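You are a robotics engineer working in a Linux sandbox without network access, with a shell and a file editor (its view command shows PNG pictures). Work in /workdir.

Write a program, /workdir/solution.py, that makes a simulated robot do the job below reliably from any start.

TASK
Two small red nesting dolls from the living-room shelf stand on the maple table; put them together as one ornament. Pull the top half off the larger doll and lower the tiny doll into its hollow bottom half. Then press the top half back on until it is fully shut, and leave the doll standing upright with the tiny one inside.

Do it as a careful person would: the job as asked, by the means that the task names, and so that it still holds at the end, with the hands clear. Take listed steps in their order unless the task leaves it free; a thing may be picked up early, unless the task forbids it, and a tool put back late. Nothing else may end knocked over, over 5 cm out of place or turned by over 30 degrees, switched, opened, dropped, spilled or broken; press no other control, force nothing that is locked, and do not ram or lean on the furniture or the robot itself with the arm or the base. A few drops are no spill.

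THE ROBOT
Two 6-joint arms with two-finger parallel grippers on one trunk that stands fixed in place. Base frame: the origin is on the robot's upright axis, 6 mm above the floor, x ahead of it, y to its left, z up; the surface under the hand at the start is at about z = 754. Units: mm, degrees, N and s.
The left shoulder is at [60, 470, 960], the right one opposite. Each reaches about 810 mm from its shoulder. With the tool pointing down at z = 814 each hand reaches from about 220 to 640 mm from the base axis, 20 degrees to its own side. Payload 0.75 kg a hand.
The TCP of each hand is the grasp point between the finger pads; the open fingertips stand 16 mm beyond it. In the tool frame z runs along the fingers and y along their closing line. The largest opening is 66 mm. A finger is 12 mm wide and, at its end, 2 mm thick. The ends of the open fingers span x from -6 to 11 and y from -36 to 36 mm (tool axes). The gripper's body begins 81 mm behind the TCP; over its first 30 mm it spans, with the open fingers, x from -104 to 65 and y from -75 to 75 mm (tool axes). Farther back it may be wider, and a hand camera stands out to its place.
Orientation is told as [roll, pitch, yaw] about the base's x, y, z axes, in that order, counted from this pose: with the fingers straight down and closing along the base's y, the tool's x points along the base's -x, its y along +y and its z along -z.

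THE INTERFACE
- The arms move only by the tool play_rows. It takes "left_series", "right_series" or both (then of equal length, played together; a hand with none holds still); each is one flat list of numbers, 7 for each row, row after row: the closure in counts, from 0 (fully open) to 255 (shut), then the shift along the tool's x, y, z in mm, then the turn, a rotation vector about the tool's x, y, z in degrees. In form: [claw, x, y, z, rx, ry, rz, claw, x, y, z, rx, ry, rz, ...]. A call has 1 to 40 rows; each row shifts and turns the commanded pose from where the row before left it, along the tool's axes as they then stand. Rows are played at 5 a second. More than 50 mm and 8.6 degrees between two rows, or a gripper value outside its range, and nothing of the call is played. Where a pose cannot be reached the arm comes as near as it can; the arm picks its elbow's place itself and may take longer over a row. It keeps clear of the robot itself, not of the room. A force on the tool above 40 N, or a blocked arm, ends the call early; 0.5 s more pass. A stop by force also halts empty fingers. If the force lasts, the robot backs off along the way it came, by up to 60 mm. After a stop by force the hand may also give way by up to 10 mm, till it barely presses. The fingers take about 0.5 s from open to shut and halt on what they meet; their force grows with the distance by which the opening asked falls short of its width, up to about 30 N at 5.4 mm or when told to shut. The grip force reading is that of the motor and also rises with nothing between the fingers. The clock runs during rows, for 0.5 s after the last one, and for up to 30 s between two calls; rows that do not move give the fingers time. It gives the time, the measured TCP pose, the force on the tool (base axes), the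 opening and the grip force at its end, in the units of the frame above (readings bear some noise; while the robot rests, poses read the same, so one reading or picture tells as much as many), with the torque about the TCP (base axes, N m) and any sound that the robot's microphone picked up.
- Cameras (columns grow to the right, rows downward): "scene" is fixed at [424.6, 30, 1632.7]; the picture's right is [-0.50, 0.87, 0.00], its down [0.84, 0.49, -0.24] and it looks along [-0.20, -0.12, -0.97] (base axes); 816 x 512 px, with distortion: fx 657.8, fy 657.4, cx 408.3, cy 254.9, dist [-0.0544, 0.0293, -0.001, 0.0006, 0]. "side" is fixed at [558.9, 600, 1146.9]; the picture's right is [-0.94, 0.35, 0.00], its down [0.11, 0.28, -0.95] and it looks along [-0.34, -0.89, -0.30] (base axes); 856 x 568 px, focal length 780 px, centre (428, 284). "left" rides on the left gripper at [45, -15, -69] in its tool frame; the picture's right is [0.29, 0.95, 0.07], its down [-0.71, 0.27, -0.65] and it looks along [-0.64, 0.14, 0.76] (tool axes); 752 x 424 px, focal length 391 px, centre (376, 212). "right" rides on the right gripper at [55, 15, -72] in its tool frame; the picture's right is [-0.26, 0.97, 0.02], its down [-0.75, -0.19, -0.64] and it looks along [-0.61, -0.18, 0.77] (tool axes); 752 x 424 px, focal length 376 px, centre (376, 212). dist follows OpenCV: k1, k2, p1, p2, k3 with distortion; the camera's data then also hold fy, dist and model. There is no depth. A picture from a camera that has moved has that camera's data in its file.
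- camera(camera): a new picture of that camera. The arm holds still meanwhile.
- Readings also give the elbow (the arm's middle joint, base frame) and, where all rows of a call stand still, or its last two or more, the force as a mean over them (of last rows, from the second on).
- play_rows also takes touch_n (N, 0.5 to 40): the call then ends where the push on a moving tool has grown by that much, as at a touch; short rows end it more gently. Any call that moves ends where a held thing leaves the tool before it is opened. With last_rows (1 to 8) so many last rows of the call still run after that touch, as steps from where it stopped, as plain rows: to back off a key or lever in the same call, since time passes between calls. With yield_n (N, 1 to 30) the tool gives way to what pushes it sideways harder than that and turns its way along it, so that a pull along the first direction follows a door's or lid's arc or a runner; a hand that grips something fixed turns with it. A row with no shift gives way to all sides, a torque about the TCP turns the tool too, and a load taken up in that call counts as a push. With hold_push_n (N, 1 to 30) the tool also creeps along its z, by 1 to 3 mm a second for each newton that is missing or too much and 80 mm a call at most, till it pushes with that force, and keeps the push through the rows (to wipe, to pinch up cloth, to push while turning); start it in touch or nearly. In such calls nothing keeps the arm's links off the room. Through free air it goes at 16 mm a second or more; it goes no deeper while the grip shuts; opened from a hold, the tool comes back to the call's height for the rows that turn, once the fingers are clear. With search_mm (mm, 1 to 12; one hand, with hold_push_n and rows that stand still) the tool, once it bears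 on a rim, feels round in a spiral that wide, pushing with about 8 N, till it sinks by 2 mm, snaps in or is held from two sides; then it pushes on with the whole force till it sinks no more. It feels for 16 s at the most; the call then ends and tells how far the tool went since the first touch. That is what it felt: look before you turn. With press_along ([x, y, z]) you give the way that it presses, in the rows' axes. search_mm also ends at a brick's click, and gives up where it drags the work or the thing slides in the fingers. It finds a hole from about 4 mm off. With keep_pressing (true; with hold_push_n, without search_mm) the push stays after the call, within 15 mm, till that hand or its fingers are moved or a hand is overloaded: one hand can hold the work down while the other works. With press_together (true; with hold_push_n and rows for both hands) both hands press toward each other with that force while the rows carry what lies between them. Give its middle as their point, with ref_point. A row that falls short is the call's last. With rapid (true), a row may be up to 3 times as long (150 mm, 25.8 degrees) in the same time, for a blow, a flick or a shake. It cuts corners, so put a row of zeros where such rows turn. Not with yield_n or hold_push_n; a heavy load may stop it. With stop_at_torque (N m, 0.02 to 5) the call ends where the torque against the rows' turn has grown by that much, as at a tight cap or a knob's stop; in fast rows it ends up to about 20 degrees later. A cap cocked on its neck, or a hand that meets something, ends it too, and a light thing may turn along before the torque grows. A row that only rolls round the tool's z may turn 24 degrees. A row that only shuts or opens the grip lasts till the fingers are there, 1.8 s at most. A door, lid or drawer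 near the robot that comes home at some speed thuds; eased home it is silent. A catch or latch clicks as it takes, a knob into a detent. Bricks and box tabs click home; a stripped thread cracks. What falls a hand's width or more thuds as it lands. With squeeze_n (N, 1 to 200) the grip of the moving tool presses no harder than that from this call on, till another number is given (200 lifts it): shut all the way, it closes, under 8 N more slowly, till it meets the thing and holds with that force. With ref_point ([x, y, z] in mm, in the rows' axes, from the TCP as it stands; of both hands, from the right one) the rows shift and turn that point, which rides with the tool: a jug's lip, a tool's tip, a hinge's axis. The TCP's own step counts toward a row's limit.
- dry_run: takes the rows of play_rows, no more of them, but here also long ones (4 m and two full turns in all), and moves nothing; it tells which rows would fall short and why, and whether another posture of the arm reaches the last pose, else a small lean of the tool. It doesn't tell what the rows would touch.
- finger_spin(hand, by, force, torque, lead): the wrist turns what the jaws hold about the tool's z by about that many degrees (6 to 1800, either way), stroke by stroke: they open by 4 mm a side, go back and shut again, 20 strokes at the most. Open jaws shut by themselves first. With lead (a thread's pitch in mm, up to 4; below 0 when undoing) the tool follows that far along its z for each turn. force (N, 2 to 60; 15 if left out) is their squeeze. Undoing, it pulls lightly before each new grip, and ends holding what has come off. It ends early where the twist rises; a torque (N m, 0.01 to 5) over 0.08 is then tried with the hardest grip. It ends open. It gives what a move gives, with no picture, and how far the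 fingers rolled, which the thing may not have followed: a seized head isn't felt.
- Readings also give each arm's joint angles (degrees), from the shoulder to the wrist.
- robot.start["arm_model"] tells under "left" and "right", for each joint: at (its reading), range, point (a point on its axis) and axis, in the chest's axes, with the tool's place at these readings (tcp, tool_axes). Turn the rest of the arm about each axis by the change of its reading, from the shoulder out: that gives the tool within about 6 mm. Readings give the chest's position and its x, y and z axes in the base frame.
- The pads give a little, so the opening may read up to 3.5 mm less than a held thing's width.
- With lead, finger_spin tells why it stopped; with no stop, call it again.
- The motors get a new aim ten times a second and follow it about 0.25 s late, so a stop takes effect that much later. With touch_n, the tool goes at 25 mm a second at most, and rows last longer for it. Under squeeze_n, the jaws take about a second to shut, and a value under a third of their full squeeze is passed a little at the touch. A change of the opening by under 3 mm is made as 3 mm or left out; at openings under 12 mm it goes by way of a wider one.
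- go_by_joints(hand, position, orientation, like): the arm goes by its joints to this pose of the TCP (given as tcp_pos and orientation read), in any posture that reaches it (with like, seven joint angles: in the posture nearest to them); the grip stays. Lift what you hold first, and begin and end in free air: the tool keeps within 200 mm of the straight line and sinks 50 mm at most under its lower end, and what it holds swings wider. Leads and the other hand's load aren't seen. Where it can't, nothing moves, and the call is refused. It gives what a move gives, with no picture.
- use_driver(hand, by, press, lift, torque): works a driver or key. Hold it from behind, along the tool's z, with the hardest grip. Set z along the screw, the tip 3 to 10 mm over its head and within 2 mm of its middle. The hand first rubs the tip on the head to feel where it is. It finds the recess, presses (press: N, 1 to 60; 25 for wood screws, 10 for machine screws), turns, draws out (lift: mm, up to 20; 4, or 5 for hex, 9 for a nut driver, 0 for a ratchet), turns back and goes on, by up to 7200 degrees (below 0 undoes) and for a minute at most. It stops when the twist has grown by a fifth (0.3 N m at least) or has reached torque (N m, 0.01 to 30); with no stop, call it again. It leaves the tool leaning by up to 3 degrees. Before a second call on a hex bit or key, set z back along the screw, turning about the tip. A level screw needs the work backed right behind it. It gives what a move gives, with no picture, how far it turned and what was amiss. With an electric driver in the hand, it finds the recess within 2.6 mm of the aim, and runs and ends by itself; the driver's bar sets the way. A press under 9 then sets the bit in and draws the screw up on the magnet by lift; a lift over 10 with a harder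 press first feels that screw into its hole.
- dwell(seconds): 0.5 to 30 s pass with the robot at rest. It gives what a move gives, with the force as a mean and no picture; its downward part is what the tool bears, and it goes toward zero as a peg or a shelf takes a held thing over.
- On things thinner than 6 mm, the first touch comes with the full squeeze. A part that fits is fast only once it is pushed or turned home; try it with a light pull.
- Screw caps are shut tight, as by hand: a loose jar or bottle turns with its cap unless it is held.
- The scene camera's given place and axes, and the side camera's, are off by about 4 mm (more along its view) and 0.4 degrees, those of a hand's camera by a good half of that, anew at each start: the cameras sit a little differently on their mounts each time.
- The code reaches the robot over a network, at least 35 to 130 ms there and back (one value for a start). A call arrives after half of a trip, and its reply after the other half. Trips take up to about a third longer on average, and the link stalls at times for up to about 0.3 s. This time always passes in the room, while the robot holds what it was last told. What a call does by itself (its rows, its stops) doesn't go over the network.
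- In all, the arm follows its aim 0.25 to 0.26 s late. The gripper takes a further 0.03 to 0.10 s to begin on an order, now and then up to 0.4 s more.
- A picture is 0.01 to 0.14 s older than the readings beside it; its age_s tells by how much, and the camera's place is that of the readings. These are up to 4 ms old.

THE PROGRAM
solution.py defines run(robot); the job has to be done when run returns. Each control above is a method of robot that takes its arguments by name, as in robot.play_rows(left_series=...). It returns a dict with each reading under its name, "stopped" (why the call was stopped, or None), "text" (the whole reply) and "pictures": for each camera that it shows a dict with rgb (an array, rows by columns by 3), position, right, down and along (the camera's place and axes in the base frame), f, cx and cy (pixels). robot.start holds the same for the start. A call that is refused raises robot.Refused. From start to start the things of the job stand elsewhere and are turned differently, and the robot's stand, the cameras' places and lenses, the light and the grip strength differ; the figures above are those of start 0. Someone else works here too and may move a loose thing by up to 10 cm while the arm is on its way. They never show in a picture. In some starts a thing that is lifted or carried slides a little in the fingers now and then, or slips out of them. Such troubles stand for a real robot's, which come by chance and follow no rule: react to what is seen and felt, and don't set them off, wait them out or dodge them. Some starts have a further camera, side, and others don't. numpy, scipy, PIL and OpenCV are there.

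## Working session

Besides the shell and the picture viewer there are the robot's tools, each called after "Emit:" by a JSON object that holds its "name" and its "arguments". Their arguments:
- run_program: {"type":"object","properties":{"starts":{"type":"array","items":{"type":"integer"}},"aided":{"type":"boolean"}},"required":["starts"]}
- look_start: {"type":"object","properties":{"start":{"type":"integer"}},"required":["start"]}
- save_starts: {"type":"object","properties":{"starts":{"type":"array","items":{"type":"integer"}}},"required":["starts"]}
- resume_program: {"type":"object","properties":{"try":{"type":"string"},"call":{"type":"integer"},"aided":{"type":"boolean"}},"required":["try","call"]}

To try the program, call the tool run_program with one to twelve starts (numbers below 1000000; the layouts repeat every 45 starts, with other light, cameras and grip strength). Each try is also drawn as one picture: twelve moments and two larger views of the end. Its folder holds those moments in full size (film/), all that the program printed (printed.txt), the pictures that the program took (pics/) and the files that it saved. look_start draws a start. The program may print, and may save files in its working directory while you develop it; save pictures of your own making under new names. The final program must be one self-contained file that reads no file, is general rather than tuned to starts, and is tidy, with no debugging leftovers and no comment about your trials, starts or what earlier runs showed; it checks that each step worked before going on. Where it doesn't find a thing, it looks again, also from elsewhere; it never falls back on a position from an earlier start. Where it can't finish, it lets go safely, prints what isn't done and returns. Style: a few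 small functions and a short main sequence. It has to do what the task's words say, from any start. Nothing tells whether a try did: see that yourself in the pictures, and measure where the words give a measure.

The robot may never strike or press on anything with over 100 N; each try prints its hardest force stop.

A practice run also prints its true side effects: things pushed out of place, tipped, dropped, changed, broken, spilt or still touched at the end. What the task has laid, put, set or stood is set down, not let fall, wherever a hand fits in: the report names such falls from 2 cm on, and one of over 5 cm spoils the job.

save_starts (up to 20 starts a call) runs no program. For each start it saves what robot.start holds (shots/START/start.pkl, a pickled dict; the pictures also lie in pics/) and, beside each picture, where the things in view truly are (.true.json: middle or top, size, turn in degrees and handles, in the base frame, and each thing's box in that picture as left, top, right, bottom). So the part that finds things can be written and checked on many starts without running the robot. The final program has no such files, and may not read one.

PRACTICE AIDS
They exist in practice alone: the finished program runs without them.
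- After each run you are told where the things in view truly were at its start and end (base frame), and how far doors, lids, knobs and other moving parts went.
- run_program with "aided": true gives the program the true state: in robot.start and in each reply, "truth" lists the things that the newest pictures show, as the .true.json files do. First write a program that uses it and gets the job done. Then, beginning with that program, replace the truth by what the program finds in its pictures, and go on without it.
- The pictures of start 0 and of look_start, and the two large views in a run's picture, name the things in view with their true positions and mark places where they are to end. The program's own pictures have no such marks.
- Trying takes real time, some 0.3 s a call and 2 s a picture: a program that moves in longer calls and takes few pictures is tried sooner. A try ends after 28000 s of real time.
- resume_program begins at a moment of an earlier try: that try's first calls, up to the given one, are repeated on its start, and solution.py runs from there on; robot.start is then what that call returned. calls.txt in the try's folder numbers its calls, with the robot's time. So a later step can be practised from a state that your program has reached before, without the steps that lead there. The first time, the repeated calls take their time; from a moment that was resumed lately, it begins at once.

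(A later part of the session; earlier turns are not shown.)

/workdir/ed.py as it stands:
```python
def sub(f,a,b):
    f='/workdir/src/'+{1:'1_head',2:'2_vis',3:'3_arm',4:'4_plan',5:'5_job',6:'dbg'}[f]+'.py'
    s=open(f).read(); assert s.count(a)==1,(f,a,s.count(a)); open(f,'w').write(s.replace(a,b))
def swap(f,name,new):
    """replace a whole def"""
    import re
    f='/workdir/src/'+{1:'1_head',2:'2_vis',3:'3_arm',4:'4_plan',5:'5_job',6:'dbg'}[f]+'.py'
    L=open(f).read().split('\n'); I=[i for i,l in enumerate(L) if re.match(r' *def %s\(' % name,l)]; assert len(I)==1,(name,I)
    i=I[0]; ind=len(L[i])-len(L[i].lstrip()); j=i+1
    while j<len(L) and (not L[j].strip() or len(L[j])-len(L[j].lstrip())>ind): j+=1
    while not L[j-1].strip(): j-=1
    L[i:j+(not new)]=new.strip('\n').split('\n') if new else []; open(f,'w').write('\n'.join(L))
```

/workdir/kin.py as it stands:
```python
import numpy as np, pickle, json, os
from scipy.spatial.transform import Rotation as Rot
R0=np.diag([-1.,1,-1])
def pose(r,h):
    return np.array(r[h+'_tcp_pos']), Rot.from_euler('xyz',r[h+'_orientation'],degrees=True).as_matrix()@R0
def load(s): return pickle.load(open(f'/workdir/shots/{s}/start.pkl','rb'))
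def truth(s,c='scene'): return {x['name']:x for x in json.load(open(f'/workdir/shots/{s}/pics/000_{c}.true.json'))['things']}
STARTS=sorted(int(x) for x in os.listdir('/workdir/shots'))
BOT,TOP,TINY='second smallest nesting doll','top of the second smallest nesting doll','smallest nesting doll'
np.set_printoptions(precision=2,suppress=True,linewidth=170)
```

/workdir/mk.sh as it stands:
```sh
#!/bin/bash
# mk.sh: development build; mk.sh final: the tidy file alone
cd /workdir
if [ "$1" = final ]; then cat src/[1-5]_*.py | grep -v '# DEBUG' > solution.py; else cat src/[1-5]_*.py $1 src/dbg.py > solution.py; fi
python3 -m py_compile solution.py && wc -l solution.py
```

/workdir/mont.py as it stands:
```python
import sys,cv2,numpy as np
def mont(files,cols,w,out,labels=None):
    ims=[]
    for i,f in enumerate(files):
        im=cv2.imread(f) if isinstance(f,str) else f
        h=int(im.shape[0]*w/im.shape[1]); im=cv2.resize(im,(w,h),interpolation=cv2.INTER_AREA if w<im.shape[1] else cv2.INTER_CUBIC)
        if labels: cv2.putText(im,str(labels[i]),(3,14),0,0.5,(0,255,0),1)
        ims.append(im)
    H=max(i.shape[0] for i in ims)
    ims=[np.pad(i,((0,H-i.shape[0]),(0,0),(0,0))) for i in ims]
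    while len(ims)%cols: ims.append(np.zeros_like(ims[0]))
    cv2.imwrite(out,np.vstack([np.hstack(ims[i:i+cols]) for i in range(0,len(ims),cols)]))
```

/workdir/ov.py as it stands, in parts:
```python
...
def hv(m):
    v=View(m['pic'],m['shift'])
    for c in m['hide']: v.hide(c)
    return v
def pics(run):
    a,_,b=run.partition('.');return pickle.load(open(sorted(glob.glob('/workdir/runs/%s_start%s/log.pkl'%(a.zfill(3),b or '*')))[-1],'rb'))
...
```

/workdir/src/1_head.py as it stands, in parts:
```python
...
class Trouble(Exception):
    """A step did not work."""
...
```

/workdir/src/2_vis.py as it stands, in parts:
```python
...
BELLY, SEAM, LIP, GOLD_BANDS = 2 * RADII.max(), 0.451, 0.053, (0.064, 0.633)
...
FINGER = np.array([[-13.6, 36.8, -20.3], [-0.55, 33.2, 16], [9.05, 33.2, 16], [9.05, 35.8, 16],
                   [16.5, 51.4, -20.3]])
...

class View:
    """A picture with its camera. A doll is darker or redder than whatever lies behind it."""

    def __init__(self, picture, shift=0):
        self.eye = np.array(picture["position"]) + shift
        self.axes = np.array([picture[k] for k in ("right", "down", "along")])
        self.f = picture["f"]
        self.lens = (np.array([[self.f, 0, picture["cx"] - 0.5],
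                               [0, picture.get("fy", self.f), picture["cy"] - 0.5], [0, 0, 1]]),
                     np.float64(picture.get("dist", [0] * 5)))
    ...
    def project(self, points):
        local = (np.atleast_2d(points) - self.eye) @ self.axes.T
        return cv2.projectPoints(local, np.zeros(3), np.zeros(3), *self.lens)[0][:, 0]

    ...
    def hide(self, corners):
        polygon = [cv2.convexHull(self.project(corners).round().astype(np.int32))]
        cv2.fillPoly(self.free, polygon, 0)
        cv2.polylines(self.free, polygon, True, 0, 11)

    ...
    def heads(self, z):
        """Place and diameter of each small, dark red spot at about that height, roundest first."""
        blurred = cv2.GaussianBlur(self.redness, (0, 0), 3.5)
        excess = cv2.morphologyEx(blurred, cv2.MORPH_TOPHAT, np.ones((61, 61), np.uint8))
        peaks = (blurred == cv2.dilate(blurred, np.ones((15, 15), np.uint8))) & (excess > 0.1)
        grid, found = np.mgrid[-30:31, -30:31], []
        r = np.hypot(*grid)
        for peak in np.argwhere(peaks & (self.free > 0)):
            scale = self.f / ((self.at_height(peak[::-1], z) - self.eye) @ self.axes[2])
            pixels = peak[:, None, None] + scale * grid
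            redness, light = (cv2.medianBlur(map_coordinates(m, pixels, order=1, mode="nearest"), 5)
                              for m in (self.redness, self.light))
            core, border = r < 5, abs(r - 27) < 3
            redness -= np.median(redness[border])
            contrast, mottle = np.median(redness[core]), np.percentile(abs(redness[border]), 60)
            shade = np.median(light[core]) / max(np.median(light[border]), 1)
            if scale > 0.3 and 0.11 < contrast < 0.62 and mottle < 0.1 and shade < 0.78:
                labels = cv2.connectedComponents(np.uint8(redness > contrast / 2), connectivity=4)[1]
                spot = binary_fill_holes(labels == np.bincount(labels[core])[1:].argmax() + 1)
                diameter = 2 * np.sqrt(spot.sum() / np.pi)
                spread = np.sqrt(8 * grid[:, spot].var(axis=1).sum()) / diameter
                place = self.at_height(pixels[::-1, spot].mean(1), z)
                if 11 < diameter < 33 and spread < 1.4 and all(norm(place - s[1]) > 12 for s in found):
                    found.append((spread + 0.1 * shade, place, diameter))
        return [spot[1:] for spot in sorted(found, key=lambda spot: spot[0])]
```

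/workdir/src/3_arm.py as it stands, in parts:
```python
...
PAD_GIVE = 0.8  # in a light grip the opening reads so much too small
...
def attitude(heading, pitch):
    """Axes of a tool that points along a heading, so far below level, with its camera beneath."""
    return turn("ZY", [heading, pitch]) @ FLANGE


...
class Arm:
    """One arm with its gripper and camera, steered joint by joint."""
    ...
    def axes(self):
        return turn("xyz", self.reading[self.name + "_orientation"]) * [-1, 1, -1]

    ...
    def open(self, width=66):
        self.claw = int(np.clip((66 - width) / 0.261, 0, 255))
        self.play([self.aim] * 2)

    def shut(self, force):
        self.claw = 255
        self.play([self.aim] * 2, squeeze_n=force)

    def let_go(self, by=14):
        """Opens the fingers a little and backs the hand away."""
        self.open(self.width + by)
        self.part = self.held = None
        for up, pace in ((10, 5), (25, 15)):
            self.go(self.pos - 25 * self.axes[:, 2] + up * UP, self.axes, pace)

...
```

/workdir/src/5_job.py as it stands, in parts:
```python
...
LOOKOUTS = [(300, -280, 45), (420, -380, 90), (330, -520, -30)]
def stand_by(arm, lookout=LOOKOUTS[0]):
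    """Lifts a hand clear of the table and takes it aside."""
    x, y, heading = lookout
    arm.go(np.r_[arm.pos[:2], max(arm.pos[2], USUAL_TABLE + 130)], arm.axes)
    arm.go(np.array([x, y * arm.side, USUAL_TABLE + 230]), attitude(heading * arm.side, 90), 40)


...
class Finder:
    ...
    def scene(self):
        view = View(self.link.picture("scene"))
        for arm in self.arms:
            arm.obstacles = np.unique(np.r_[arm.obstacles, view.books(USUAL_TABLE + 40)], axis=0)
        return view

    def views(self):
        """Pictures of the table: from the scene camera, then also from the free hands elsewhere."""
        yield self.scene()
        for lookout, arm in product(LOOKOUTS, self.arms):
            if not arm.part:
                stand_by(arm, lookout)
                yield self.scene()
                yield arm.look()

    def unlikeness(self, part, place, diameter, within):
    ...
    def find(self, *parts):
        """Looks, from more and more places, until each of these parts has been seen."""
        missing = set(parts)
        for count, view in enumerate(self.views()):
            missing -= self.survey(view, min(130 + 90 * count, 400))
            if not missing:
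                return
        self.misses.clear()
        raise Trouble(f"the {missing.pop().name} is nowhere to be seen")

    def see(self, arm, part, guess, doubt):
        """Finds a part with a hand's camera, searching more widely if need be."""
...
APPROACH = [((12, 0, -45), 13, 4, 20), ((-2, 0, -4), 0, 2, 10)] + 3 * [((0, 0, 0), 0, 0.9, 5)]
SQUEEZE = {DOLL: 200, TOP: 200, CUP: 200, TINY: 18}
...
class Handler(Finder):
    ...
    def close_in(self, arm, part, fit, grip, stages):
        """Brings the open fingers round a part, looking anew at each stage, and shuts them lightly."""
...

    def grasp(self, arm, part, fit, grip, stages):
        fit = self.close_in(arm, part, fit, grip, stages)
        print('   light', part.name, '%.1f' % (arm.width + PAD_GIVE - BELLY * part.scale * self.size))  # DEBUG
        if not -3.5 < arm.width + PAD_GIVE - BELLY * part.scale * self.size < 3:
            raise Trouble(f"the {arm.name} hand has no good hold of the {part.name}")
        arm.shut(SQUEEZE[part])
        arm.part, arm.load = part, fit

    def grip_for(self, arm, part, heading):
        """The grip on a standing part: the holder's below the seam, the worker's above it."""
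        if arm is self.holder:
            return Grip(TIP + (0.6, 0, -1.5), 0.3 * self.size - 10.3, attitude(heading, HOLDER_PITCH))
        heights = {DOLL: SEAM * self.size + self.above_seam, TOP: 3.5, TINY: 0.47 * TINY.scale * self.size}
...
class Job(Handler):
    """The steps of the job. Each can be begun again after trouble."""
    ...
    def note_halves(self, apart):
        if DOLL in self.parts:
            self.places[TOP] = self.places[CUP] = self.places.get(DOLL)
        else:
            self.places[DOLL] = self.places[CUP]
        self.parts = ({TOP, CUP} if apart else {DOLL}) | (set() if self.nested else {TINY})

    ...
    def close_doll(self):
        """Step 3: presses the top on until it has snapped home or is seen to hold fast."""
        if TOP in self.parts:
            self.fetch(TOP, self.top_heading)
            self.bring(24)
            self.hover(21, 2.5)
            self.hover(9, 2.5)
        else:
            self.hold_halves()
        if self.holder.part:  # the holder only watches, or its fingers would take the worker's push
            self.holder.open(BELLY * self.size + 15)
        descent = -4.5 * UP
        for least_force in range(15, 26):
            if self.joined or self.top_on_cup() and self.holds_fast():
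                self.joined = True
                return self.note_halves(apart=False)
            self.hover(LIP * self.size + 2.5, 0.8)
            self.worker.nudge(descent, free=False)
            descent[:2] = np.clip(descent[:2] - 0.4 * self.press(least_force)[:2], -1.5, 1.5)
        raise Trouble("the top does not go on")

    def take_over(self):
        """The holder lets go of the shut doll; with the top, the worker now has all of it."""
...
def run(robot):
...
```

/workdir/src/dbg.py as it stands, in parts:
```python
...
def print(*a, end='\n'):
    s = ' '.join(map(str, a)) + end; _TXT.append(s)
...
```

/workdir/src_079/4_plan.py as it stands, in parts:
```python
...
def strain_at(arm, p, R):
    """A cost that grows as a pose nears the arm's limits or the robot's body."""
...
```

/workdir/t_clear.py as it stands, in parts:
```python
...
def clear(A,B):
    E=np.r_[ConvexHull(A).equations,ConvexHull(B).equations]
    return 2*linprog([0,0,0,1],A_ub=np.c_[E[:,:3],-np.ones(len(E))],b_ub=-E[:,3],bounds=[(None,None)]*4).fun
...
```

```bash
cd /workdir && ./L 83.150 'caliper' 75; echo; ./L 83.147 'light larger doll -3.3' 50 | tail -28
```

```text
 caliper right 31.6 H 56.4
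 . r 25.0 [430.6 42.6 788.3] w 49.6 F [1 1 0]
 . pic 7 sec[433,47,775]/0 sma[541,-31,779]/0 top[433,47,801]/0
 . fit larger doll 0.88 [430.6 48.7 757.7] moved [0.1 3.1 -1.6] tilt [-0.9 2.6] H 56.4
 . r 26.3 [430.6 42.6 788.3] w 49.6 F [2 1 0]
 . r 27.4 [432.0 45.2 788.9] w 49.6 F [10 8 -2]
 . r 28.4 [432.3 45.2 788.9] w 49.6 F [6 6 -2]
 . r 29.4 [433.1 44.4 786.5] w 49.6 F [-15 -14 7]
 . r 30.4 [431.2 44.7 786.0] w 49.6 F [-2 -2 -1]
 . pic 8 sec[433,47,775]/0 sma[541,-31,779]/0 top[433,47,801]/0
 . fit larger doll 0.89 [430.8 48.4 757.8] moved [0.2 -0.3 0.0] tilt [-1.0 2.6] H 56.4
 . r 33.0 [430.5 44.9 786.1] w 31.6 F [2 0 0]
 caliper right 31.6 H 56.4
 . r 34.2 [430.4 45.6 786.8] w 49.6 F [-1 -1 0]
 . pic 9 sec[432,48,775]/0 sma[541,-31,779]/0 top[432,48,801]/0
 . fit larger doll 0.87 [429.7 48.4 757.7] moved [-1.1 0.0 -0.0] tilt [-0.9 2.6] H 56.4
 . r 35.7 [430.4 45.6 786.8] w 49.6 F [-2 -1 0]
 . r 37.0 [431.9 46.6 801.2] w 49.6 F [13 14 -10]
 . r 38.0 [432.3 46.3 804.2] w 49.6 F [-10 -8 -1]
 . r 39.0 [432.5 46.0 804.4] w 49.6 F [8 9 -3]
 . r 40.0 [430.7 45.0 802.1] w 49.6 F [8 7 -3]
 . r 41.0 [431.2 45.8 804.4] w 49.6 F [-9 -6 -1]
 . r 42.0 [430.5 44.9 801.6] w 49.6 F [11 10 -4]
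 . r 43.0 [431.0 44.4 802.1] w 49.6 F [-8 -6 -2]
 . r 44.0 [430.9 44.8 802.4] w 49.6 F [-4 -7 -2]
 . r 45.0 [431.2 45.0 802.8] w 49.6 F [-8 -7 -2]
 . pic 10 sec[432,48,775]/0 sma[541,-31,779]/0 top[432,48,801]/0
 . fit larger doll 0.85 [429.3 48.5 757.3] moved [-0.5 0.1 -0.4] tilt [-0.3 2.2] H 56.4
 . r 47.6 [431.0 46.8 805.2] w 29.2 F [-1 -2 0]
 light larger doll -2.4
 . r 48.6 [431.1 47.0 805.2] w 28.6 F [-6 -6 0]
 took H 56.4 w 28.6 bias [-2.4 3.1 -2.7]
 > take left larger doll [431.7 45.4 760.0] -85
 . l 49.6 [382.6 168.3 973.1] w 66.0 F [-4 3 -3]
 . l 54.6 [422.0 127.2 854.5] w 66.0 F [-12 8 3]
 . pic 11 sec[432,48,775]/0 sma[541,-31,779]/0 top[432,47,801]/0
 . fit larger doll 0.69 [436.0 43.2 761.5] moved [4.4 -2.2 1.5] tilt [-1.5 0.2] H 56.4
 . l 56.2 [422.3 127.2 854.2] w 50.0 F [-16 10 1]
 . l 59.2 [436.4 82.0 813.8] w 50.0 F [2 -2 5]
 . l 60.2 [435.6 82.3 815.7] w 50.0 F [12 -11 -8]
 . l 61.2 [433.8 83.6 812.1] w 50.0 F [4 -2 4]
 . pic 12 sec[432,47,775]/0 sma[541,-31,779]/0 top[432,47,801]/0
 . fit larger doll 0.77 [439.1 49.3 761.3] moved [3.1 6.1 -0.2] tilt [-1.5 -0.1] H 56.4
 . l 64.0 [439.2 58.2 787.9] w 50.0 F [-12 7 7]
 . pic 13 sec[432,47,775]/0 sma[541,-31,779]/0 top[432,47,801]/0
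 . fit larger doll 0.74 [438.8 52.2 760.4] moved [-0.3 2.9 -1.0] tilt [-0.4 -0.2] H 56.4
 . l 65.3 [439.0 57.5 786.0] w 50.0 F [7 -4 -4]
 . l 66.3 [438.8 57.0 784.9] w 50.0 F [7 -4 -3]
 . l 67.3 [439.9 58.4 783.8] w 50.0 F [5 -4 -4]
 . l 68.3 [438.6 58.0 783.9] w 50.0 F [10 -5 -4]
 . pic 14 sec[432,47,775]/0 sma[541,-31,779]/0 top[432,47,801]/0
 . fit larger doll 0.72 [439.0 52.6 760.4] moved [0.2 0.4 -0.0] tilt [0.9 -0.6] H 56.4
 . l 74.5 [438.1 57.6 783.5] w 32.0 F [5 -4 -4]
 light larger doll 0.4
 . l 75.5 [438.0 57.7 783.6] w 31.3 F [5 -4 -4]
 took H 56.4 w 31.3 bias [7.3 7.2 0.4]
 . pic 15 sec[431,48,775]/0 sma[541,-31,779]/0 top[431,48,801]/0
 . fit larger doll 0.61 [438.5 52.2 760.5] moved [-0.5 -0.4 0.1] tilt [0.9 -0.7] H 56.4
 . pic 16 sec[431,48,775]/0 sma[541,-31,779]/0 top[431,48,801]/0
 . fit top half 0.76 [429.3 47.5 782.9] moved [-0.4 -1.5 0.1] tilt [-1.0 2.2] H 56.4
 . held [15.9 -0.3 15.8] [-1.8 0.3] 28.6
 > pull
 . l 77.1 [437.9 57.7 783.7] w 31.3 F [-4 3 -2]
 . r 78.7 [428.3 44.7 805.6] w 28.2 F [15 17 -15]
 . pic 17 sec[429,46,775]/2 sma[541,-31,779]/0 top[429,45,801]/2
 . fit top half 0.75 [426.6 44.3 783.3] moved [-0.4 -0.2 0.1] tilt [-0.1 1.6] H 56.4
 . held [16.0 0.1 15.6] [-2.4 -1.6] 28.2
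 . fit bottom half 0.58 [427.7 51.0 753.6] moved [-0.7 3.9 -3.9] tilt [1.3 3.6] H 56.4
 . pic 18 sec[429,46,775]/2 sma[541,-31,779]/0 top[429,45,801]/2
 . fit bottom half 0.48 [436.5 49.9 761.4] moved [0.3 -0.0 0.7] tilt [-0.2 -0.8] H 56.4
 . fit top half 0.51 [436.6 46.8 787.5] moved [2.7 3.6 -3.6] tilt [-0.3 -1.4] H 56.4
 H [0.5 -3.2 0.6] [0 -1] 0.51 0.48 W [-2.9 -6.0 4.4] [-1 -2] 0.75 0.58 = [-0.7 -0.3 0.9] sec[429,46,775]/2 sma[541,-31,779]/0 top[429,45,801]/2
 . l 80.7 [436.4 55.2 784.6] w 30.9 F [5 -3 0]
 . r 82.3 [429.1 44.7 807.0] w 28.2 F [7 4 -18]
 . l 83.3 [436.9 55.5 785.1] w 30.9 F [-2 3 -1]

 . l 101.8 [498.2 127.7 787.5] w 31.6 F [3 -1 0]
 took H 56.3 w 31.6 bias [5.2 -7.9 4.5]
 . pic 21 sec[491,119,773]/0 sma[394,46,777]/0 top[491,118,800]/0
 . fit larger doll 0.76 [496.6 121.2 764.3] moved [0.1 0.1 -0.2] tilt [-2.1 0.5] H 56.3
 . pic 22 sec[491,119,773]/0 sma[394,46,777]/0 top[491,118,800]/0
 . fit top half 0.82 [485.0 120.8 787.3] moved [0.1 -0.6 -0.3] tilt [0.5 -1.8] H 56.3
 . held [17.4 -0.3 19.3] [-1.2 0.3] 27.1
 > pull
 . l 103.6 [498.2 127.6 787.5] w 31.6 F [-8 4 0]
 . r 105.7 [483.7 119.3 830.1] w 18.1 F [5 4 -5]
 . pic 23 sec[491,119,773]/0 sma[394,46,777]/0 top[491,118,800]/0
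 . fit top half 0.34 [490.3 124.4 796.7] moved [4.9 3.0 -7.5] tilt [-0.8 -2.4] H 56.3
 . fit top half 0.34 [490.3 124.4 796.7] moved [4.9 3.0 -7.5] tilt [-0.8 -2.4] H 56.3
 . fit top half 0.29 [478.9 116.0 805.6] moved [-6.4 -5.4 1.4] tilt [9.2 -2.4] H 56.3
 . fit top half 0.31 [488.2 122.7 795.3] moved [2.9 1.3 -8.9] tilt [8.8 5.6] H 56.3
 . fit top half 0.30 [474.0 116.3 803.6] moved [-11.3 -5.0 -0.6] tilt [0.4 7.2] H 56.3
 . fit top half 0.33 [484.2 115.7 799.6] moved [-1.1 -5.7 -4.6] tilt [-6.1 3.9] H 56.3
 . fit top half 0.33 [489.4 122.5 796.8] moved [4.1 1.1 -7.4] tilt [-5.9 -1.7] H 56.3
 . fit top half 0.35 [490.0 122.8 797.9] moved [4.7 1.5 -6.3] tilt [-4.0 -7.3] H 56.3
 . fit top half 0.37 [492.1 125.8 796.2] moved [6.8 4.4 -8.0] tilt [1.1 -10.5] H 56.3
 . fit top half 0.33 [490.9 124.6 798.0] moved [5.6 3.3 -6.2] tilt [7.2 -8.2] H 56.3
Trouble: the top half has slid in the right hand
 > recover
 . l 108.7 [498.1 127.5 787.5] w 47.7 F [-7 3 1]
 . r 109.7 [483.5 119.6 830.5] w 17.8 F [0 2 -2]
 . l 111.0 [498.1 127.5 787.5] w 61.6 F [-7 3 0]
 . l 113.4 [502.7 146.7 810.0] w 61.6 F [19 -7 -11]
 . l 115.0 [508.7 167.3 848.1] w 61.6 F [19 -7 -8]
```

```bash
cd /workdir && ./L 83.150 'l 83.3' 75 | grep -v ' \. fit'; echo; ./L 83.147 'l 115.0' 40 | grep -v ' \. fit'
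```

```text
 . l 83.3 [436.9 55.5 785.1] w 30.9 F [-2 3 -1]
 . pic 19 sec[431,46,776]/3 sma[541,-31,779]/0 top[430,45,803]/3
 . held [16.4 -0.6 15.8] [-3.3 -2.7] 28.2
 . pic 20 sec[431,46,776]/3 sma[541,-31,779]/0 top[430,45,803]/3
 H [0.9 -6.9 0.8] [0 -1] 0.47 0.46 W [-2.8 -5.5 4.0] [0 -2] 0.75 0.62 = [-0.9 -0.7 1.2] sec[431,46,776]/3 sma[541,-31,779]/0 top[430,45,803]/3
 . l 85.3 [436.7 56.1 785.2] w 30.9 F [-5 4 5]
 . r 86.9 [428.9 45.6 807.9] w 28.2 F [9 8 -22]
 . l 87.9 [436.8 56.7 786.6] w 30.9 F [-3 4 -1]
 . pic 21 sec[430,47,778]/4 sma[541,-31,779]/0 top[429,45,804]/4
 . held [16.2 -0.2 16.5] [-4.4 -3.7] 28.2
 . pic 22 sec[430,47,778]/4 sma[541,-31,779]/0 top[429,46,804]/4
 H [0.7 -3.9 0.1] [2 -1] 0.50 0.59 W [-3.1 -6.3 4.8] [1 -3] 0.79 0.71 = [-0.6 0.6 0.7] sec[430,47,778]/4 sma[541,-31,779]/0 top[429,46,804]/4
 . l 89.8 [436.8 56.8 786.5] w 30.6 F [-4 6 9]
 . r 91.5 [429.4 46.0 809.2] w 27.9 F [9 7 -29]
 . l 92.5 [437.1 57.2 786.9] w 30.9 F [-4 5 0]
 . pic 23 sec[431,48,778]/5 sma[541,-31,779]/0 top[429,46,804]/5
 . held [16.0 -0.4 17.0] [-5.4 -4.8] 27.9
 . pic 24 sec[431,48,778]/5 sma[541,-31,779]/0 top[429,46,804]/5
 H [0.2 -2.2 -0.1] [3 -1] 0.50 0.58 W [-3.0 -5.6 4.7] [2 -4] 0.76 0.75 = [-0.7 1.2 0.5] sec[431,48,778]/5 sma[541,-31,779]/0 top[429,46,804]/5
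 . l 94.5 [436.9 57.2 786.9] w 30.9 F [-5 4 12]
 . r 96.1 [430.1 47.0 810.4] w 27.5 F [-3 -2 2]
Trouble: stopped in row 5 (right hand): the force on the tool passed its limit at 40 N (the readings are from after the stop) (hand on the other arm); the commanded pose is now the measured 
 > recover
 . l 97.6 [437.2 58.3 786.9] w 47.6 F [-1 1 1]
Trouble: stopped in row 2 (right hand): the held thing left the tool; the commanded pose is now the measured one
 > recover
 . l 98.6 [437.2 58.3 786.9] w 47.6 F [0 1 0]
 . l 100.0 [436.5 58.9 786.0] w 61.5 F [-4 4 1]
 . l 102.4 [436.9 76.7 815.4] w 61.5 F [12 -10 -10]
 . l 104.0 [434.1 97.2 855.8] w 61.5 F [12 -10 -9]
 . l 105.2 [433.7 97.3 855.9] w 65.6 F [13 -9 -8]
 . l 107.6 [431.4 118.5 881.7] w 65.6 F [14 -9 -8]
 . l 109.2 [429.2 139.8 923.0] w 65.6 F [13 -8 -5]
 . l 110.2 [429.3 139.6 923.2] w 65.6 F [9 -5 0]
 . l 115.8 [294.8 282.3 987.6] w 65.6 F [1 0 -8]
 . pic 25 sec[451,6,775]/0 sma[541,-31,779]/0 top[451,6,801]/0
 . r 117.5 [430.1 47.4 810.8] w 15.0 F [-4 -3 0]
 . r 120.0 [429.4 30.6 843.0] w 15.0 F [14 16 -9]
 . r 121.8 [427.4 12.7 886.7] w 15.0 F [14 15 -8]
 . r 122.8 [427.9 12.3 892.0] w 15.0 F [4 5 -9]
 . r 127.4 [298.0 -280.5 993.3] w 15.0 F [11 11 2]
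 > find tiny doll larger doll
 . pic 26 sec[451,6,775]/0 sma[541,-31,779]/0 top[451,6,801]/0
 survey [534 -31 17] [449 5 26] tin [534 -31] lar [449 4]
 plan 1.8 right [449.1 4.8 760.0] 80 -85
 > take right larger doll [449.1 4.8 760.0] 80
 . r 129.9 [298.3 -280.8 993.3] w 66.0 F [-1 -1 -1]
 . r 133.5 [428.5 -67.1 851.7] w 66.0 F [-12 -11 2]
 . pic 27 sec[451,6,775]/0 sma[541,-31,779]/0 top[451,6,801]/0
 . r 135.3 [429.3 -66.8 852.4] w 50.0 F [-13 -13 2]
 . r 137.3 [445.4 -28.2 825.6] w 50.0 F [-15 -13 5]
 . r 138.3 [447.1 -27.5 830.0] w 50.0 F [-11 -9 -1]
 . pic 28 sec[451,6,775]/0 sma[541,-31,779]/0 top[451,6,801]/0
 . r 141.4 [447.7 1.5 802.5] w 50.0 F [4 2 5]
 . r 142.5 [449.2 1.4 805.4] w 50.0 F [-5 -4 0]
 . pic 29 sec[451,6,775]/0 sma[541,-31,779]/0 top[451,6,801]/0
 . r 143.9 [447.6 5.3 805.1] w 50.0 F [3 3 -1]
 . r 144.9 [448.2 5.5 804.4] w 50.0 F [1 -2 -1]
 . r 145.9 [448.6 5.1 804.4] w 50.0 F [1 2 0]
 . pic 30 sec[451,6,775]/0 sma[541,-31,779]/0 top[451,6,801]/0

 . l 115.0 [508.7 167.3 848.1] w 61.6 F [19 -7 -8]
 . l 116.1 [508.7 167.3 848.2] w 65.7 F [19 -7 -9]
 . l 118.5 [514.6 187.1 871.8] w 65.7 F [-1 -2 -9]
 . l 120.2 [520.3 208.0 910.8] w 65.7 F [-2 -1 -7]
 . l 121.2 [520.3 208.0 910.9] w 65.7 F [12 -3 -2]
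 . l 127.1 [297.2 283.5 990.8] w 65.7 F [4 -1 -9]
 . l 128.2 [297.7 283.1 990.7] w 65.7 F [8 -7 0]
 . l 129.2 [300.1 280.7 988.9] w 65.7 F [-9 9 -6]
 > set_down [488.9 127.4 760.0] 60
 > carry [482.7 120.1 761.8] 60 58
 . r 131.3 [482.9 119.7 867.1] w 17.6 F [-2 -4 -9]
 . r 132.3 [483.5 119.8 868.4] w 17.6 F [7 10 -3]
 . r 133.3 [480.9 117.3 873.9] w 17.6 F [22 29 -4]
 . pic 24 sec[487,117,816]/1 sma[394,46,777]/0 top[488,116,843]/1
 . held [47.6 -0.1 49.0] [0.3 -0.5] 17.6
 . r 137.3 [480.7 117.0 842.2] w 17.6 F [2 0 6]
 . r 139.1 [481.6 118.1 833.5] w 17.6 F [-20 -27 3]
 . r 140.7 [481.0 117.8 830.8] w 17.6 F [-11 -15 6]
 . r 142.1 [481.5 117.9 830.9] w 17.6 F [-15 -21 6]
 . r 143.2 [481.2 118.2 831.1] w 17.6 F [6 9 -2]
 . pic 25 sec[488,117,773]/1 sma[394,46,777]/0 top[489,117,800]/1
 . r 144.6 [481.0 118.6 831.4] w 32.5 F [4 6 -2]
 . r 147.0 [472.8 102.8 860.3] w 32.5 F [19 26 -5]
 . r 148.9 [464.5 86.6 904.1] w 32.5 F [12 19 -5]
 . r 150.0 [464.1 86.9 904.1] w 32.5 F [2 2 -1]
 . r 154.2 [298.9 -280.4 996.5] w 32.5 F [10 9 0]
 > find larger doll tiny doll
 . pic 26 sec[488,117,773]/0 sma[394,46,777]/0 top[488,117,800]/0
 survey [393 57 16] [489 128 24] lar [488 128] tin [393 57]
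 plan 6.6 right [488.6 128.2 760.0] 60 -105
```

```bash
cd /workdir && cat > t_gs.py <<'E'
import re,glob,sys,numpy as np
rows=[]
for f in sorted(sum([glob.glob('runs/%s_*/log.txt'%p) for p in sys.argv[1:]],[])):
    T=open(f).read()
    for m in re.finditer(r' > pull\n',T):
        pre=T[:m.start()]; k=pre.rfind(' plan '); seg=pre[k:]
        L=re.findall(r'light larger doll (\S+)',seg); h=re.findall(r'held \[([^\]]*)\]',seg); H=re.findall(r'took H (\S+)',seg)
        if not h or not L: continue
        h=np.array(h[-1].split(),float); d=np.array([9,0,16])-h; c,s=np.cos(np.radians(44)),np.sin(np.radians(44))
        post=T[m.end():]; e=re.search(r'Trouble[^\n]*|   survey',post); body=post[:e.start()]
        i=seg.find('   light larger'); P=re.findall(r'\. [lr] \S+ \[([^\]]*)\]',seg[:i])[-2:]; P=np.array([p.split() for p in P],float)
        rows.append((float(L[0]),f[5:-8].replace('_start','.'),H[0],-d[0]*c-d[2]*s,-d[0]*s+d[2]*c,P[1,2]-P[0,2],body.count('    H '),'early' if 'HEARD pop' in seg else '',e.group()[9:40] if 'Tro' in e.group() else ''))
for r in sorted(rows): print('%.1f %s H%s ht %.1f dep %.1f rise %.1f n%d %s %s'%r)
E
python3 t_gs.py 077 078 079 082 083
```

```text
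-3.3 083.147 H56.3 ht 8.3 dep 3.5 rise 4.1 n0  the top half has slid in the ri
-2.4 083.150 H56.4 ht 4.8 dep 4.9 rise 2.4 n4  stopped in row 5 (right hand): 
-1.7 083.147 H56.3 ht 5.4 dep 3.7 rise 2.5 n2  
-1.7 083.155 H52.8 ht 4.0 dep 5.1 rise 0.7 n1  
-1.5 077.128 H58.2 ht 3.5 dep 3.1 rise 0.6 n1 early 
-1.4 083.154 H59.4 ht 4.8 dep 5.2 rise 1.8 n1  
-1.3 083.150 H56.4 ht 2.8 dep 3.4 rise -0.2 n1  
-1.3 083.157 H52.3 ht 3.7 dep 3.9 rise 1.1 n1  
-1.2 077.119 H53.1 ht 3.5 dep 0.6 rise 0.3 n1 early 
-1.2 079.130 H54.9 ht 2.7 dep 2.9 rise 0.7 n1 early 
-1.2 079.138 H54.9 ht 3.3 dep 0.3 rise -0.3 n1 early 
-1.2 082.219 H56.4 ht 2.5 dep 3.0 rise 0.5 n1  
-1.1 077.125 H52.3 ht 4.2 dep 0.4 rise 1.4 n1  
-1.1 079.139 H53.8 ht 3.0 dep 4.0 rise -0.3 n1  
-1.1 079.142 H51.0 ht 4.2 dep 3.3 rise 0.2 n2  
-1.1 079.143 H58.4 ht 3.0 dep 2.8 rise 0.4 n1  
-1.1 079.144 H57.5 ht 3.0 dep 3.0 rise 0.5 n1 early 
-1.1 082.181 H51.7 ht 2.8 dep 2.6 rise 0.7 n1 early 
-1.1 083.152 H51.6 ht 2.3 dep 2.6 rise 0.1 n1  
-1.0 077.126 H54.0 ht 2.6 dep 1.3 rise 0.1 n1 early 
-1.0 079.136 H51.4 ht 3.8 dep 0.4 rise -0.1 n2  
-1.0 079.140 H59.4 ht 2.0 dep 3.4 rise -0.1 n1 early 
-1.0 083.140 H59.4 ht 2.8 dep 3.8 rise 0.8 n1  
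-0.9 082.211 H58.0 ht 3.4 dep 1.7 rise 1.4 n1 early 
-0.9 082.214 H53.5 ht 1.6 dep 2.5 rise -0.3 n1  
-0.9 083.153 H55.6 ht 2.1 dep 1.1 rise -0.5 n2  
-0.9 083.158 H53.5 ht 2.3 dep 3.2 rise 0.1 n1  
-0.8 079.146 H56.6 ht 1.3 dep 1.8 rise -0.8 n1  
-0.8 082.187 H52.1 ht 1.2 dep 2.2 rise -0.3 n1 early 
-0.7 077.127 H57.5 ht 2.7 dep 3.1 rise 1.2 n1  
-0.7 077.132 H53.3 ht 0.8 dep -0.6 rise -0.5 n1 early 
-0.7 077.135 H58.7 ht 1.7 dep 1.4 rise 0.2 n1  
-0.7 079.141 H57.0 ht 1.0 dep 3.0 rise -1.3 n1 early 
-0.4 079.137 H57.8 ht 1.4 dep 1.9 rise -0.8 n1  
-0.4 079.145 H55.7 ht 1.2 dep 1.8 rise 0.3 n1 early 
-0.4 083.148 H57.7 ht 0.8 dep 1.8 rise -0.5 n2 early 
-0.4 083.151 H57.7 ht 1.9 dep 2.4 rise -1.3 n1  
-0.3 077.129 H55.9 ht 2.2 dep 0.3 rise -0.5 n1 early 
-0.3 077.131 H54.7 ht 1.8 dep 3.8 rise -0.1 n1 early 
-0.3 077.133 H51.7 ht 0.9 dep 0.4 rise -1.7 n1 early 
-0.3 077.134 H53.1 ht 1.4 dep 0.9 rise -0.8 n1 early 
-0.3 082.192 H57.0 ht 0.5 dep 1.1 rise -1.8 n1 early 
-0.2 077.130 H54.9 ht -0.8 dep -7.3 rise -0.9 n1 early 
-0.2 083.149 H53.8 ht 0.7 dep 1.9 rise -2.5 n1 early 
```

```bash
cd /workdir && python3 - <<'E'
from ed import *
swap(5,'grasp','''
    def grasp(self, arm, part, fit, grip, stages):
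        """Grips a part firmly, once a light grip shows that the fingers sit near its widest place."""
        for tolerance in (2.1, 2.6, 3.5):
            fit, stages = self.close_in(arm, part, fit, grip, stages), APPROACH[2:]
            print('   light', part.name, '%.1f' % (arm.width + PAD_GIVE - BELLY * part.scale * self.size))  # DEBUG
            if -tolerance < arm.width + PAD_GIVE - BELLY * part.scale * self.size < 3:
                arm.shut(SQUEEZE[part])
                arm.part, arm.load = part, fit
                return
        raise Trouble(f"the {arm.name} hand has no good hold of the {part.name}")
''')
sub(5,'''            self.note_halves(apart=False)
            self.take_over()
''','''            self.note_halves(apart=False)
            if self.holder.part and not self.nested:  # a failed pull may have spoilt the worker's hold
                self.worker.let_go(7)
            self.take_over()
''')
E
./mk.sh; for p in "tiny doll" "top half" "bottom half"; do echo $p; grep -h "light $p" runs/07[4-9]_*/log.txt runs/08[23]_*/log.txt | awk '{print $NF}' | sort -n | uniq -c | awk '{printf "%s×%s ",$2,$1}'; echo; done; ./L 83.153 'set_down' | grep -v '^ H' | head -30; ./L 83.150 | grep -v '^ H \|> carry\|> hover' | sed -n '61,110p'
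```

```text
1405 solution.py
tiny doll
-2.4×1 -2.2×3 -2.1×3 -2.0×3 -1.9×3 -1.8×3 -1.7×5 -1.6×4 -1.5×5 -1.4×5 -1.3×3 -1.2×3 -1.1×2 -1.0×4 -0.9×3 -0.8×2 -0.7×1 -0.6×1 -0.5×3 -0.3×1 -0.2×1 
top half
-5.6×1 -1.9×1 -1.8×5 -1.7×3 -1.6×1 -1.5×7 -1.4×5 -1.3×6 -1.2×4 -1.1×6 -1.0×9 -0.9×8 -0.8×10 -0.7×10 -0.6×3 -0.5×2 -0.4×2 4.3×1 
bottom half
-1.0×2 -0.3×1 0.0×1 0.1×1 
 > set_down [417.3 -4.5 760.0] 80
 > carry [421.9 -4.5 766.3] 80 48
 > find tiny doll
 survey [419 -4 23] [567 -144 15] top [419 -4] tin [567 -144]
 > take right tiny doll [567.2 -144.3 760.0] -20
Trouble: the right camera does not show the tiny doll where it should be
 > recover
 > find tiny doll
 survey [419 -5 23] top [419 -4]
 survey [419 -5 23] top [419 -4]
 survey [436 -3 27] top [436 -3]
 survey [419 -4 23] top [419 -4]
 survey [457 16 26] top [457 16]
 survey [419 -4 23] top [419 -4]
 survey
Trouble: the tiny doll is nowhere to be seen
 > recover
 > find tiny doll
 survey [419 -4 23] top [419 -4]
 survey [419 -4 23] top [419 -4]
 survey [436 -2 27] [639 -208 17] top [436 -1] tin [639 -208]
 > take right tiny doll [639.0 -208.1 760.0] -35
 light tiny doll -1.7
 took H 55.6 w 18.2 bias [2.5 24.8 -8.8]
 > bring 18
 > carry [503.0 -7.6 767.0] 80 45.1
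 > hover 8 1.5
 sink room 10.4 short -3.6
 head 0.19
 > find top half
 light bottom half -1.0
 took H 56.4 w 30.3 bias [0.8 4.6 1.2]
 > bring 24
Trouble: stopped in row 9 (left hand): the held thing left the tool; the commanded pose is now the measured one
 > recover
 > find top half
 survey
 survey
 survey
 survey
 survey
 survey
 survey
Trouble: the top half is nowhere to be seen
 > recover
 > find top half
 survey [431 64 18] top [431 64]
 > take left top half [431.4 64.2 760.0] 5
 > stand_up top half
 lying 6.3 right 0 126 azimuth -82.73487203507689
 light top half -0.7
 > set_down [387.3 29.1 760.0] 0
Trouble: the top half had fallen over
 > recover
 > find top half
 survey [373 37 24] top [373 37]
 > take left top half [373.3 37.0 760.0] 35
 light top half -1.3
 took H 56.4 w 29.6 bias [6.2 3.1 -5.9]
 > take right bottom half [449.1 4.8 760.0] 80
 light bottom half -1.0
 took H 56.4 w 30.3 bias [5.1 2.4 1.5]
 > bring 24
 > press 15
 HEARD snap 714.4
 > set_down [431.7 45.4 760.0] 25
Done: the doll stands shut,with the tiny one inside.
```

```bash
cd /workdir && ./L 83.153 'does not show the tiny' 90 | grep 'pic\|survey' | head -24; cat ov.py; cat t_heads.py
```

```text
 . pic 24 sec[498,41,770]/1 sma[646,-184,773]/0 top[416,-1,771]/0
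 . pic 25 sec[498,41,770]/1 sma[646,-184,773]/0 top[416,-1,771]/0
 . pic 26 sec[498,41,770]/1 sma[646,-184,773]/0 top[416,-1,771]/0
 survey [419 -5 23] top [419 -4]
 . pic 27 sec[498,41,770]/1 sma[646,-184,773]/0 top[416,-1,771]/0
 survey [419 -5 23] top [419 -4]
 . pic 28 sec[498,41,770]/1 sma[646,-184,773]/0 top[416,-1,771]/0
 survey [436 -3 27] top [436 -3]
 . pic 29 sec[498,41,770]/1 sma[646,-184,773]/0 top[416,-1,771]/0
 survey [419 -4 23] top [419 -4]
 . pic 30 sec[498,41,770]/1 sma[646,-184,773]/0 top[416,-1,771]/0
 survey [457 16 26] top [457 16]
 . pic 31 sec[498,41,770]/1 sma[646,-184,773]/0 top[416,-1,771]/0
 survey [419 -4 23] top [419 -4]
 . pic 32 sec[498,41,770]/1 sma[646,-184,773]/0 top[416,-1,771]/0
 survey
 . pic 33 sec[498,41,770]/1 sma[646,-184,773]/0 top[416,-1,771]/0
 . pic 34 sec[498,41,770]/1 sma[646,-184,773]/0 top[416,-1,771]/0
 . pic 35 sec[498,41,770]/1 sma[646,-184,773]/0 top[416,-1,771]/0
 survey [419 -4 23] top [419 -4]
 . pic 36 sec[498,41,770]/1 sma[646,-184,773]/0 top[416,-1,771]/0
 survey [419 -4 23] top [419 -4]
 . pic 37 sec[498,41,770]/1 sma[646,-184,773]/0 top[416,-1,771]/0
 survey [436 -2 27] [639 -208 17] top [436 -1] tin [639 -208]
for f in ('1_head','2_vis'): exec(open('/workdir/src/%s.py'%f).read())
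from mont import mont
import glob,sys,pickle
def draw(m,v,fits,half=None):
    im=cv2.resize(m['pic']['rgb'][...,::-1].copy(),None,fx=2,fy=2,interpolation=cv2.INTER_CUBIC);U=[]
    for part,H,f in fits:
        P,N,line=outline(v.eye,Part(*part),H,f[1],f[2]);e,J,seen=v.edges(P,N,line,3);U.append(v.project(P))
        for u,x,s in zip(U[-1],e,seen): cv2.circle(im,tuple(map(int,np.clip(np.round(u*2+.5),-9999,9999))),1,(255,0,0) if not s else (0,255,0) if abs(x)<1.1 else (0,0,255),-1)
    if U and min(f[2][0] for f in fits)>.3 or len(U)>1: U=np.vstack(U)*2;c=(U.min(0)+U.max(0))/2;r=half or int(np.clip(np.ptp(U,axis=0).max()*.6,80,520))
    else: c=np.array([752,424]);r=520
    return cv2.warpAffine(im,np.float64([[1,0,r-c[0]//1],[0,1,r-c[1]//1]]),(2*r,2*r))[::-1,::-1].copy()
def hv(m):
    v=View(m['pic'],m['shift'])
    for c in m['hide']: v.hide(c)
    return v
def pics(run):
    a,_,b=run.partition('.');return pickle.load(open(sorted(glob.glob('/workdir/runs/%s_start%s/log.pkl'%(a.zfill(3),b or '*')))[-1],'rb'))
if __name__=='__main__':
    ims=[];L=[]
    for spec in sys.argv[1:]:
        run,_,sel=spec.partition('@');M=list(enumerate(pics(run)))
        if sel: M=[M[i] for i in eval('np.r_[%s]'%sel) if i<len(M)]
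        for i,m in M:
            F=m['fits'];ims.append(draw(m,hv(m),[(f[0],f[1],f[5]) for f in F]));L.append('%s %d %s'%(run,i,' '.join('%.2f'%f[5][0] for f in F)))
    c=min(len(ims),4 if len(ims)<=8 else 6 if len(ims)<=24 else 8);mont(ims,c,min(500,1560//c),'pics/m.png',L)
from ov import *
import kin,time
np.set_printoptions(precision=2,suppress=True,linewidth=200)
items=[(str(s),View(kin.load(s)['pictures']['scene']),list(kin.truth(s).values())) for s in kin.STARTS]
for run in sys.argv[1:]:
    items+=[('%s@%d'%(run,i),hv(m),m['truth']) for i,m in enumerate(pics(run)) if i>2 and not m['hide']][:7]
st={};fp=[];t0=time.time()
for n,v,T in items:
    H=v.heads(790);T={t['name']:t for t in T if 'doll' in t['name']};used=set()
    for k,t in T.items():
        d=[norm((p-t['centre'])[:2]) for p,_ in H]+[99];i=np.argmin(d)
        if d[i]<28: used.add(i)
        if k==kin.BOT or t['centre'][2]>812: continue
        if d[i]>28: print('miss',n,k[:3],t['centre'],t['tilt']);continue
        st.setdefault((k[:3],t['tilt']>45),[]).append((H[i][1],H[i][1]/min(t['size'][:2]),d[i],i))
    fp+=[(n,i,p[:2].round(),round(d)) for i,(p,d) in enumerate(H) if i not in used and min(norm((p-t['centre'])[:2]) for t in T.values())<330]
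for k,v in st.items(): print(k,len(v),np.min(v,0),np.median(v,0),np.max(v,0))
print(len(fp),fp[:14],(time.time()-t0)/len(items))
```

```bash
cd /workdir && cat > t_crop.py <<'E'
from ov import *
# t_crop.py run.start name n,n,... : crops round a thing's true place
M=pics(sys.argv[1]); ims=[];L=[]
for i in eval('np.r_[%s]'%sys.argv[3]):
    m=M[i]; v=hv(m); t=[t for t in m['truth'] if t['name'].startswith(sys.argv[2])][0]; c=v.project(np.array(t['centre'],float))[0]; r=70
    im=cv2.warpAffine(m['pic']['rgb'][...,::-1].copy(),np.float64([[1,0,r-c[0]//1],[0,1,r-c[1]//1]]),(2*r,2*r)); ims.append(im); L.append('%d %s'%(i,c.round()))
mont(ims,min(len(ims),4),330,'pics/m.png',L)
E
python3 t_crop.py 83.153 sma 27,28,30,37; cp pics/m.png pics/m1.png; ./L 83.150 'row 9' 90 | grep 'pic' | head -14
```

```text
 . pic 82 sec[453,4,775]/0 sma[453,6,784]/7 top[450,23,799]/53
 . pic 83 sec[455,2,775]/0 sma[454,4,784]/12 top[451,24,798]/59
 . pic 84 sec[455,2,775]/0 sma[454,4,784]/12 top[451,24,798]/59
 . pic 85 sec[455,2,775]/0 sma[454,4,784]/12 top[451,24,798]/59
 . pic 86 sec[455,2,775]/0 sma[454,4,784]/12 top[451,24,798]/59
 . pic 87 sec[455,2,775]/0 sma[454,4,784]/12 top[451,24,798]/60
 . pic 88 sec[455,2,775]/0 sma[454,4,784]/12 top[451,24,798]/60
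 . pic 89 sec[455,3,775]/0 sma[454,4,784]/13 top[451,24,797]/60
 . pic 90 sec[455,3,775]/0 sma[454,4,784]/13 top[451,24,797]/60
 . pic 91 sec[455,3,775]/0 sma[454,4,784]/13 top[451,24,797]/60
 . pic 92 sec[455,3,775]/0 sma[454,4,784]/13 top[450,24,797]/61
 . pic 93 sec[455,2,775]/0 sma[455,0,783]/0 top[443,71,773]/106
 . pic 94 sec[455,2,775]/0 sma[455,0,783]/0 top[443,71,773]/106
 . pic 95 sec[455,2,775]/0 sma[455,0,783]/0 top[443,71,773]/106
```

View /workdir/pics/m1.png

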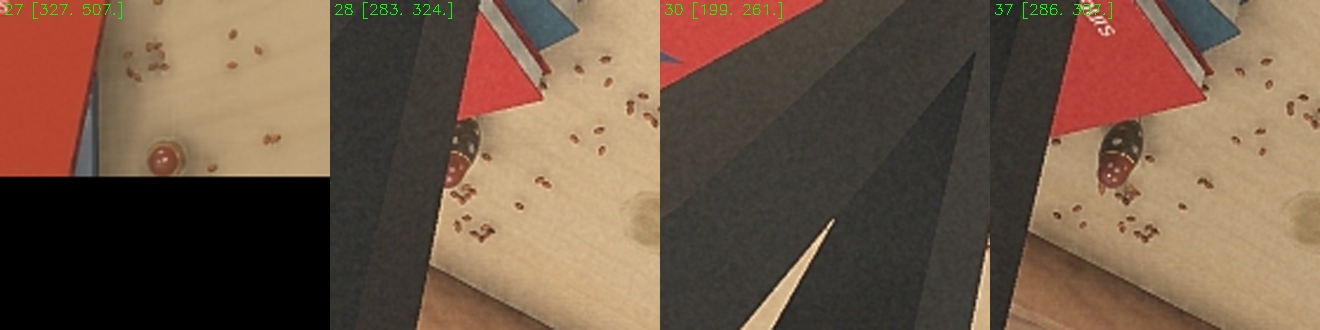

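```bash
cd /workdir && python3 t_heads.py 2>&1 | tail -6 | cut -c1-700; python3 - <<'E'
from ed import *
sub(2,'''            redness, light = (cv2.medianBlur(map_coordinates(m, pixels, order=1, mode="nearest"), 5)
                              for m in (self.redness, self.light))
''','''            redness, light = cut_out(self.redness, pixels), cut_out(self.light, pixels)
''')
sub(2,'''class View:
''','''def cut_out(image, pixels):
    """A smoothed patch of an image; what lies beyond the image's edge is filled with its median."""
    patch = map_coordinates(image, pixels, order=1, cval=np.nan)
    return cv2.medianBlur(np.nan_to_num(patch, nan=np.nanmedian(patch)), 5)


class View:
''')
E
python3 t_heads.py 2>&1 | tail -6 | cut -c1-700; python3 - <<'E'
from ov import *
M=pics('83.153'); print([(p.round(),round(d)) for p,d in hv(M[27]).heads(790)])
E
cat > t_cov.py <<'E'
import kin
for f in ('1_head','2_vis','3_arm','4_plan','5_job'): exec(''.join(l for l in open('src/%s.py'%f) if '# DEBUG' not in l))
Arm.calibrate=lambda s:np.zeros(3)
G=np.array([(x,y,790.) for x in range(260,721,40) for y in list(range(-920,-499,40))+list(range(-300,301,40))])
def cover(s,side,lk):
    class Rb: start=kin.load(s)
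    a=Job(Rb).arms[side]; pic=dict(Rb.start['pictures'][a.name]); x,y,h=lk; p=np.array([x,y*a.side,990.]); R=attitude(h*a.side,90); T=R@a.axes.T
    pic['position']=p+T@(pic['position']-a.pos)
    for k in 'right down along'.split(): pic[k]=T@pic[k]
    v=View(pic); f=FINGER.copy(); f[[0,4]]+=[[1],[.7]]*(f[[0,4]]-f[[1,3]])
    for sd in (-1,1): v.hide((f*[1,sd,1])@R.T+p)
    free=cv2.erode(v.free,np.ones((25,25),np.uint8),borderValue=0); u=v.project(G); d=(G-v.eye)@v.axes[2]
    return (map_coordinates(free,u.T[::-1],order=0)>0)&(d>0)&(norm(G-v.eye,axis=1)<620), strain_at(a,p,R)
if __name__=='__main__':
  for s in (18,):
    for lk in LOOKOUTS+[(420,-260,15),(300,-220,75)]:
        c,st=cover(s,1,lk); print(lk,'%.1f'%st); print('\n'.join(''.join('.#'[int(k)] for k in r[:11])+' '+''.join('.#'[int(k)] for k in r[11:]) for r in c.reshape(12,-1)[::-1]))
E
python3 t_cov.py
```

```text
('sma', False) 60 [13.54  0.67  1.2   0.  ] [16.45  0.78  5.45  0.  ] [19.38  0.88 18.32  1.  ]
('top', False) 59 [21.47  0.68  1.17  0.  ] [25.21  0.81  5.18  1.  ] [29.23  0.88 15.59  1.  ]
3 [('29', 4, array([ 495., -200.]), 19), ('32', 2, array([ 482., -150.]), 19), ('36', 2, array([516., -26.]), 14)] 0.03334538141886393
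('sma', False) 60 [13.54  0.67  1.2   0.  ] [16.45  0.78  5.45  0.  ] [19.38  0.88 18.32  1.  ]
('top', False) 59 [21.47  0.68  1.17  0.  ] [25.21  0.81  5.18  1.  ] [29.23  0.88 15.59  1.  ]
3 [('29', 5, array([ 495., -200.]), 19), ('32', 2, array([ 482., -150.]), 19), ('36', 2, array([516., -26.]), 14)] 0.037421754995981854
[(array([419.,  -5., 790.]), 23), (array([ 642., -183.,  790.]), 16)]
(300, -280, 45) 0.0
........... ...######.......
........... ...#######......
........... ..#########.....
........... ..##########....
........... ..##########....
........... ..###########...
........... .###########....
........... ##########......
........... #######.........
........... #####...........
........... .###............
........... ...##...........
(420, -380, 90) 0.0
........... #...............
........... #.......##......
........... ......####......
........... ....#######.....
........... ..#########.....
........... ###########.....
........... ###########.....
........... ###########.....
........... ###########.....
........... ..#########.....
........... ....#######.....
........... #......####.....
(330, -520, -30) 0.0
..########. ................
.#########. ................
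##########. ................
##########. ................
##########. ................
..######### ................
...######## ................
.....###### ................
.......#### ................
.......###. ................
.....####.. ................
..######... ................
(420, -260, 15) 0.0
........... ########........
........... #######.........
........##. ######..........
.........## #####...........
.........## #####...........
..........# ####............
........... ####..##........
........... .....###........
........... ................
........... ................
........... ................
........... ................
(300, -220, 75) 0.0
........... ..#.............
........... ..#........#....
........... .##.......##....
........... .##......####...
........... ###.....######..
........... ###...########..
........... .##..##########.
........... .##.###########.
........... ..#############.
........... ..#############.
........... ...############.
........... ...############.
```

```bash
cd /workdir && python3 - <<'E'
from ed import *
sub(5,'''                stand_by(arm, lookout)
                yield self.scene()
''','''                stand_by(arm, lookout)
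                arm.open()
                yield self.scene()
''')
sub(5,'''        self.misses.clear()
        raise Trouble(f"the {missing''','''        self.misses.clear()
        if self.holder.part:  # it may be hiding the part
            self.holder.let_go()
        raise Trouble(f"the {missing''')
E
./mk.sh
```

```text
1413 solution.py
```

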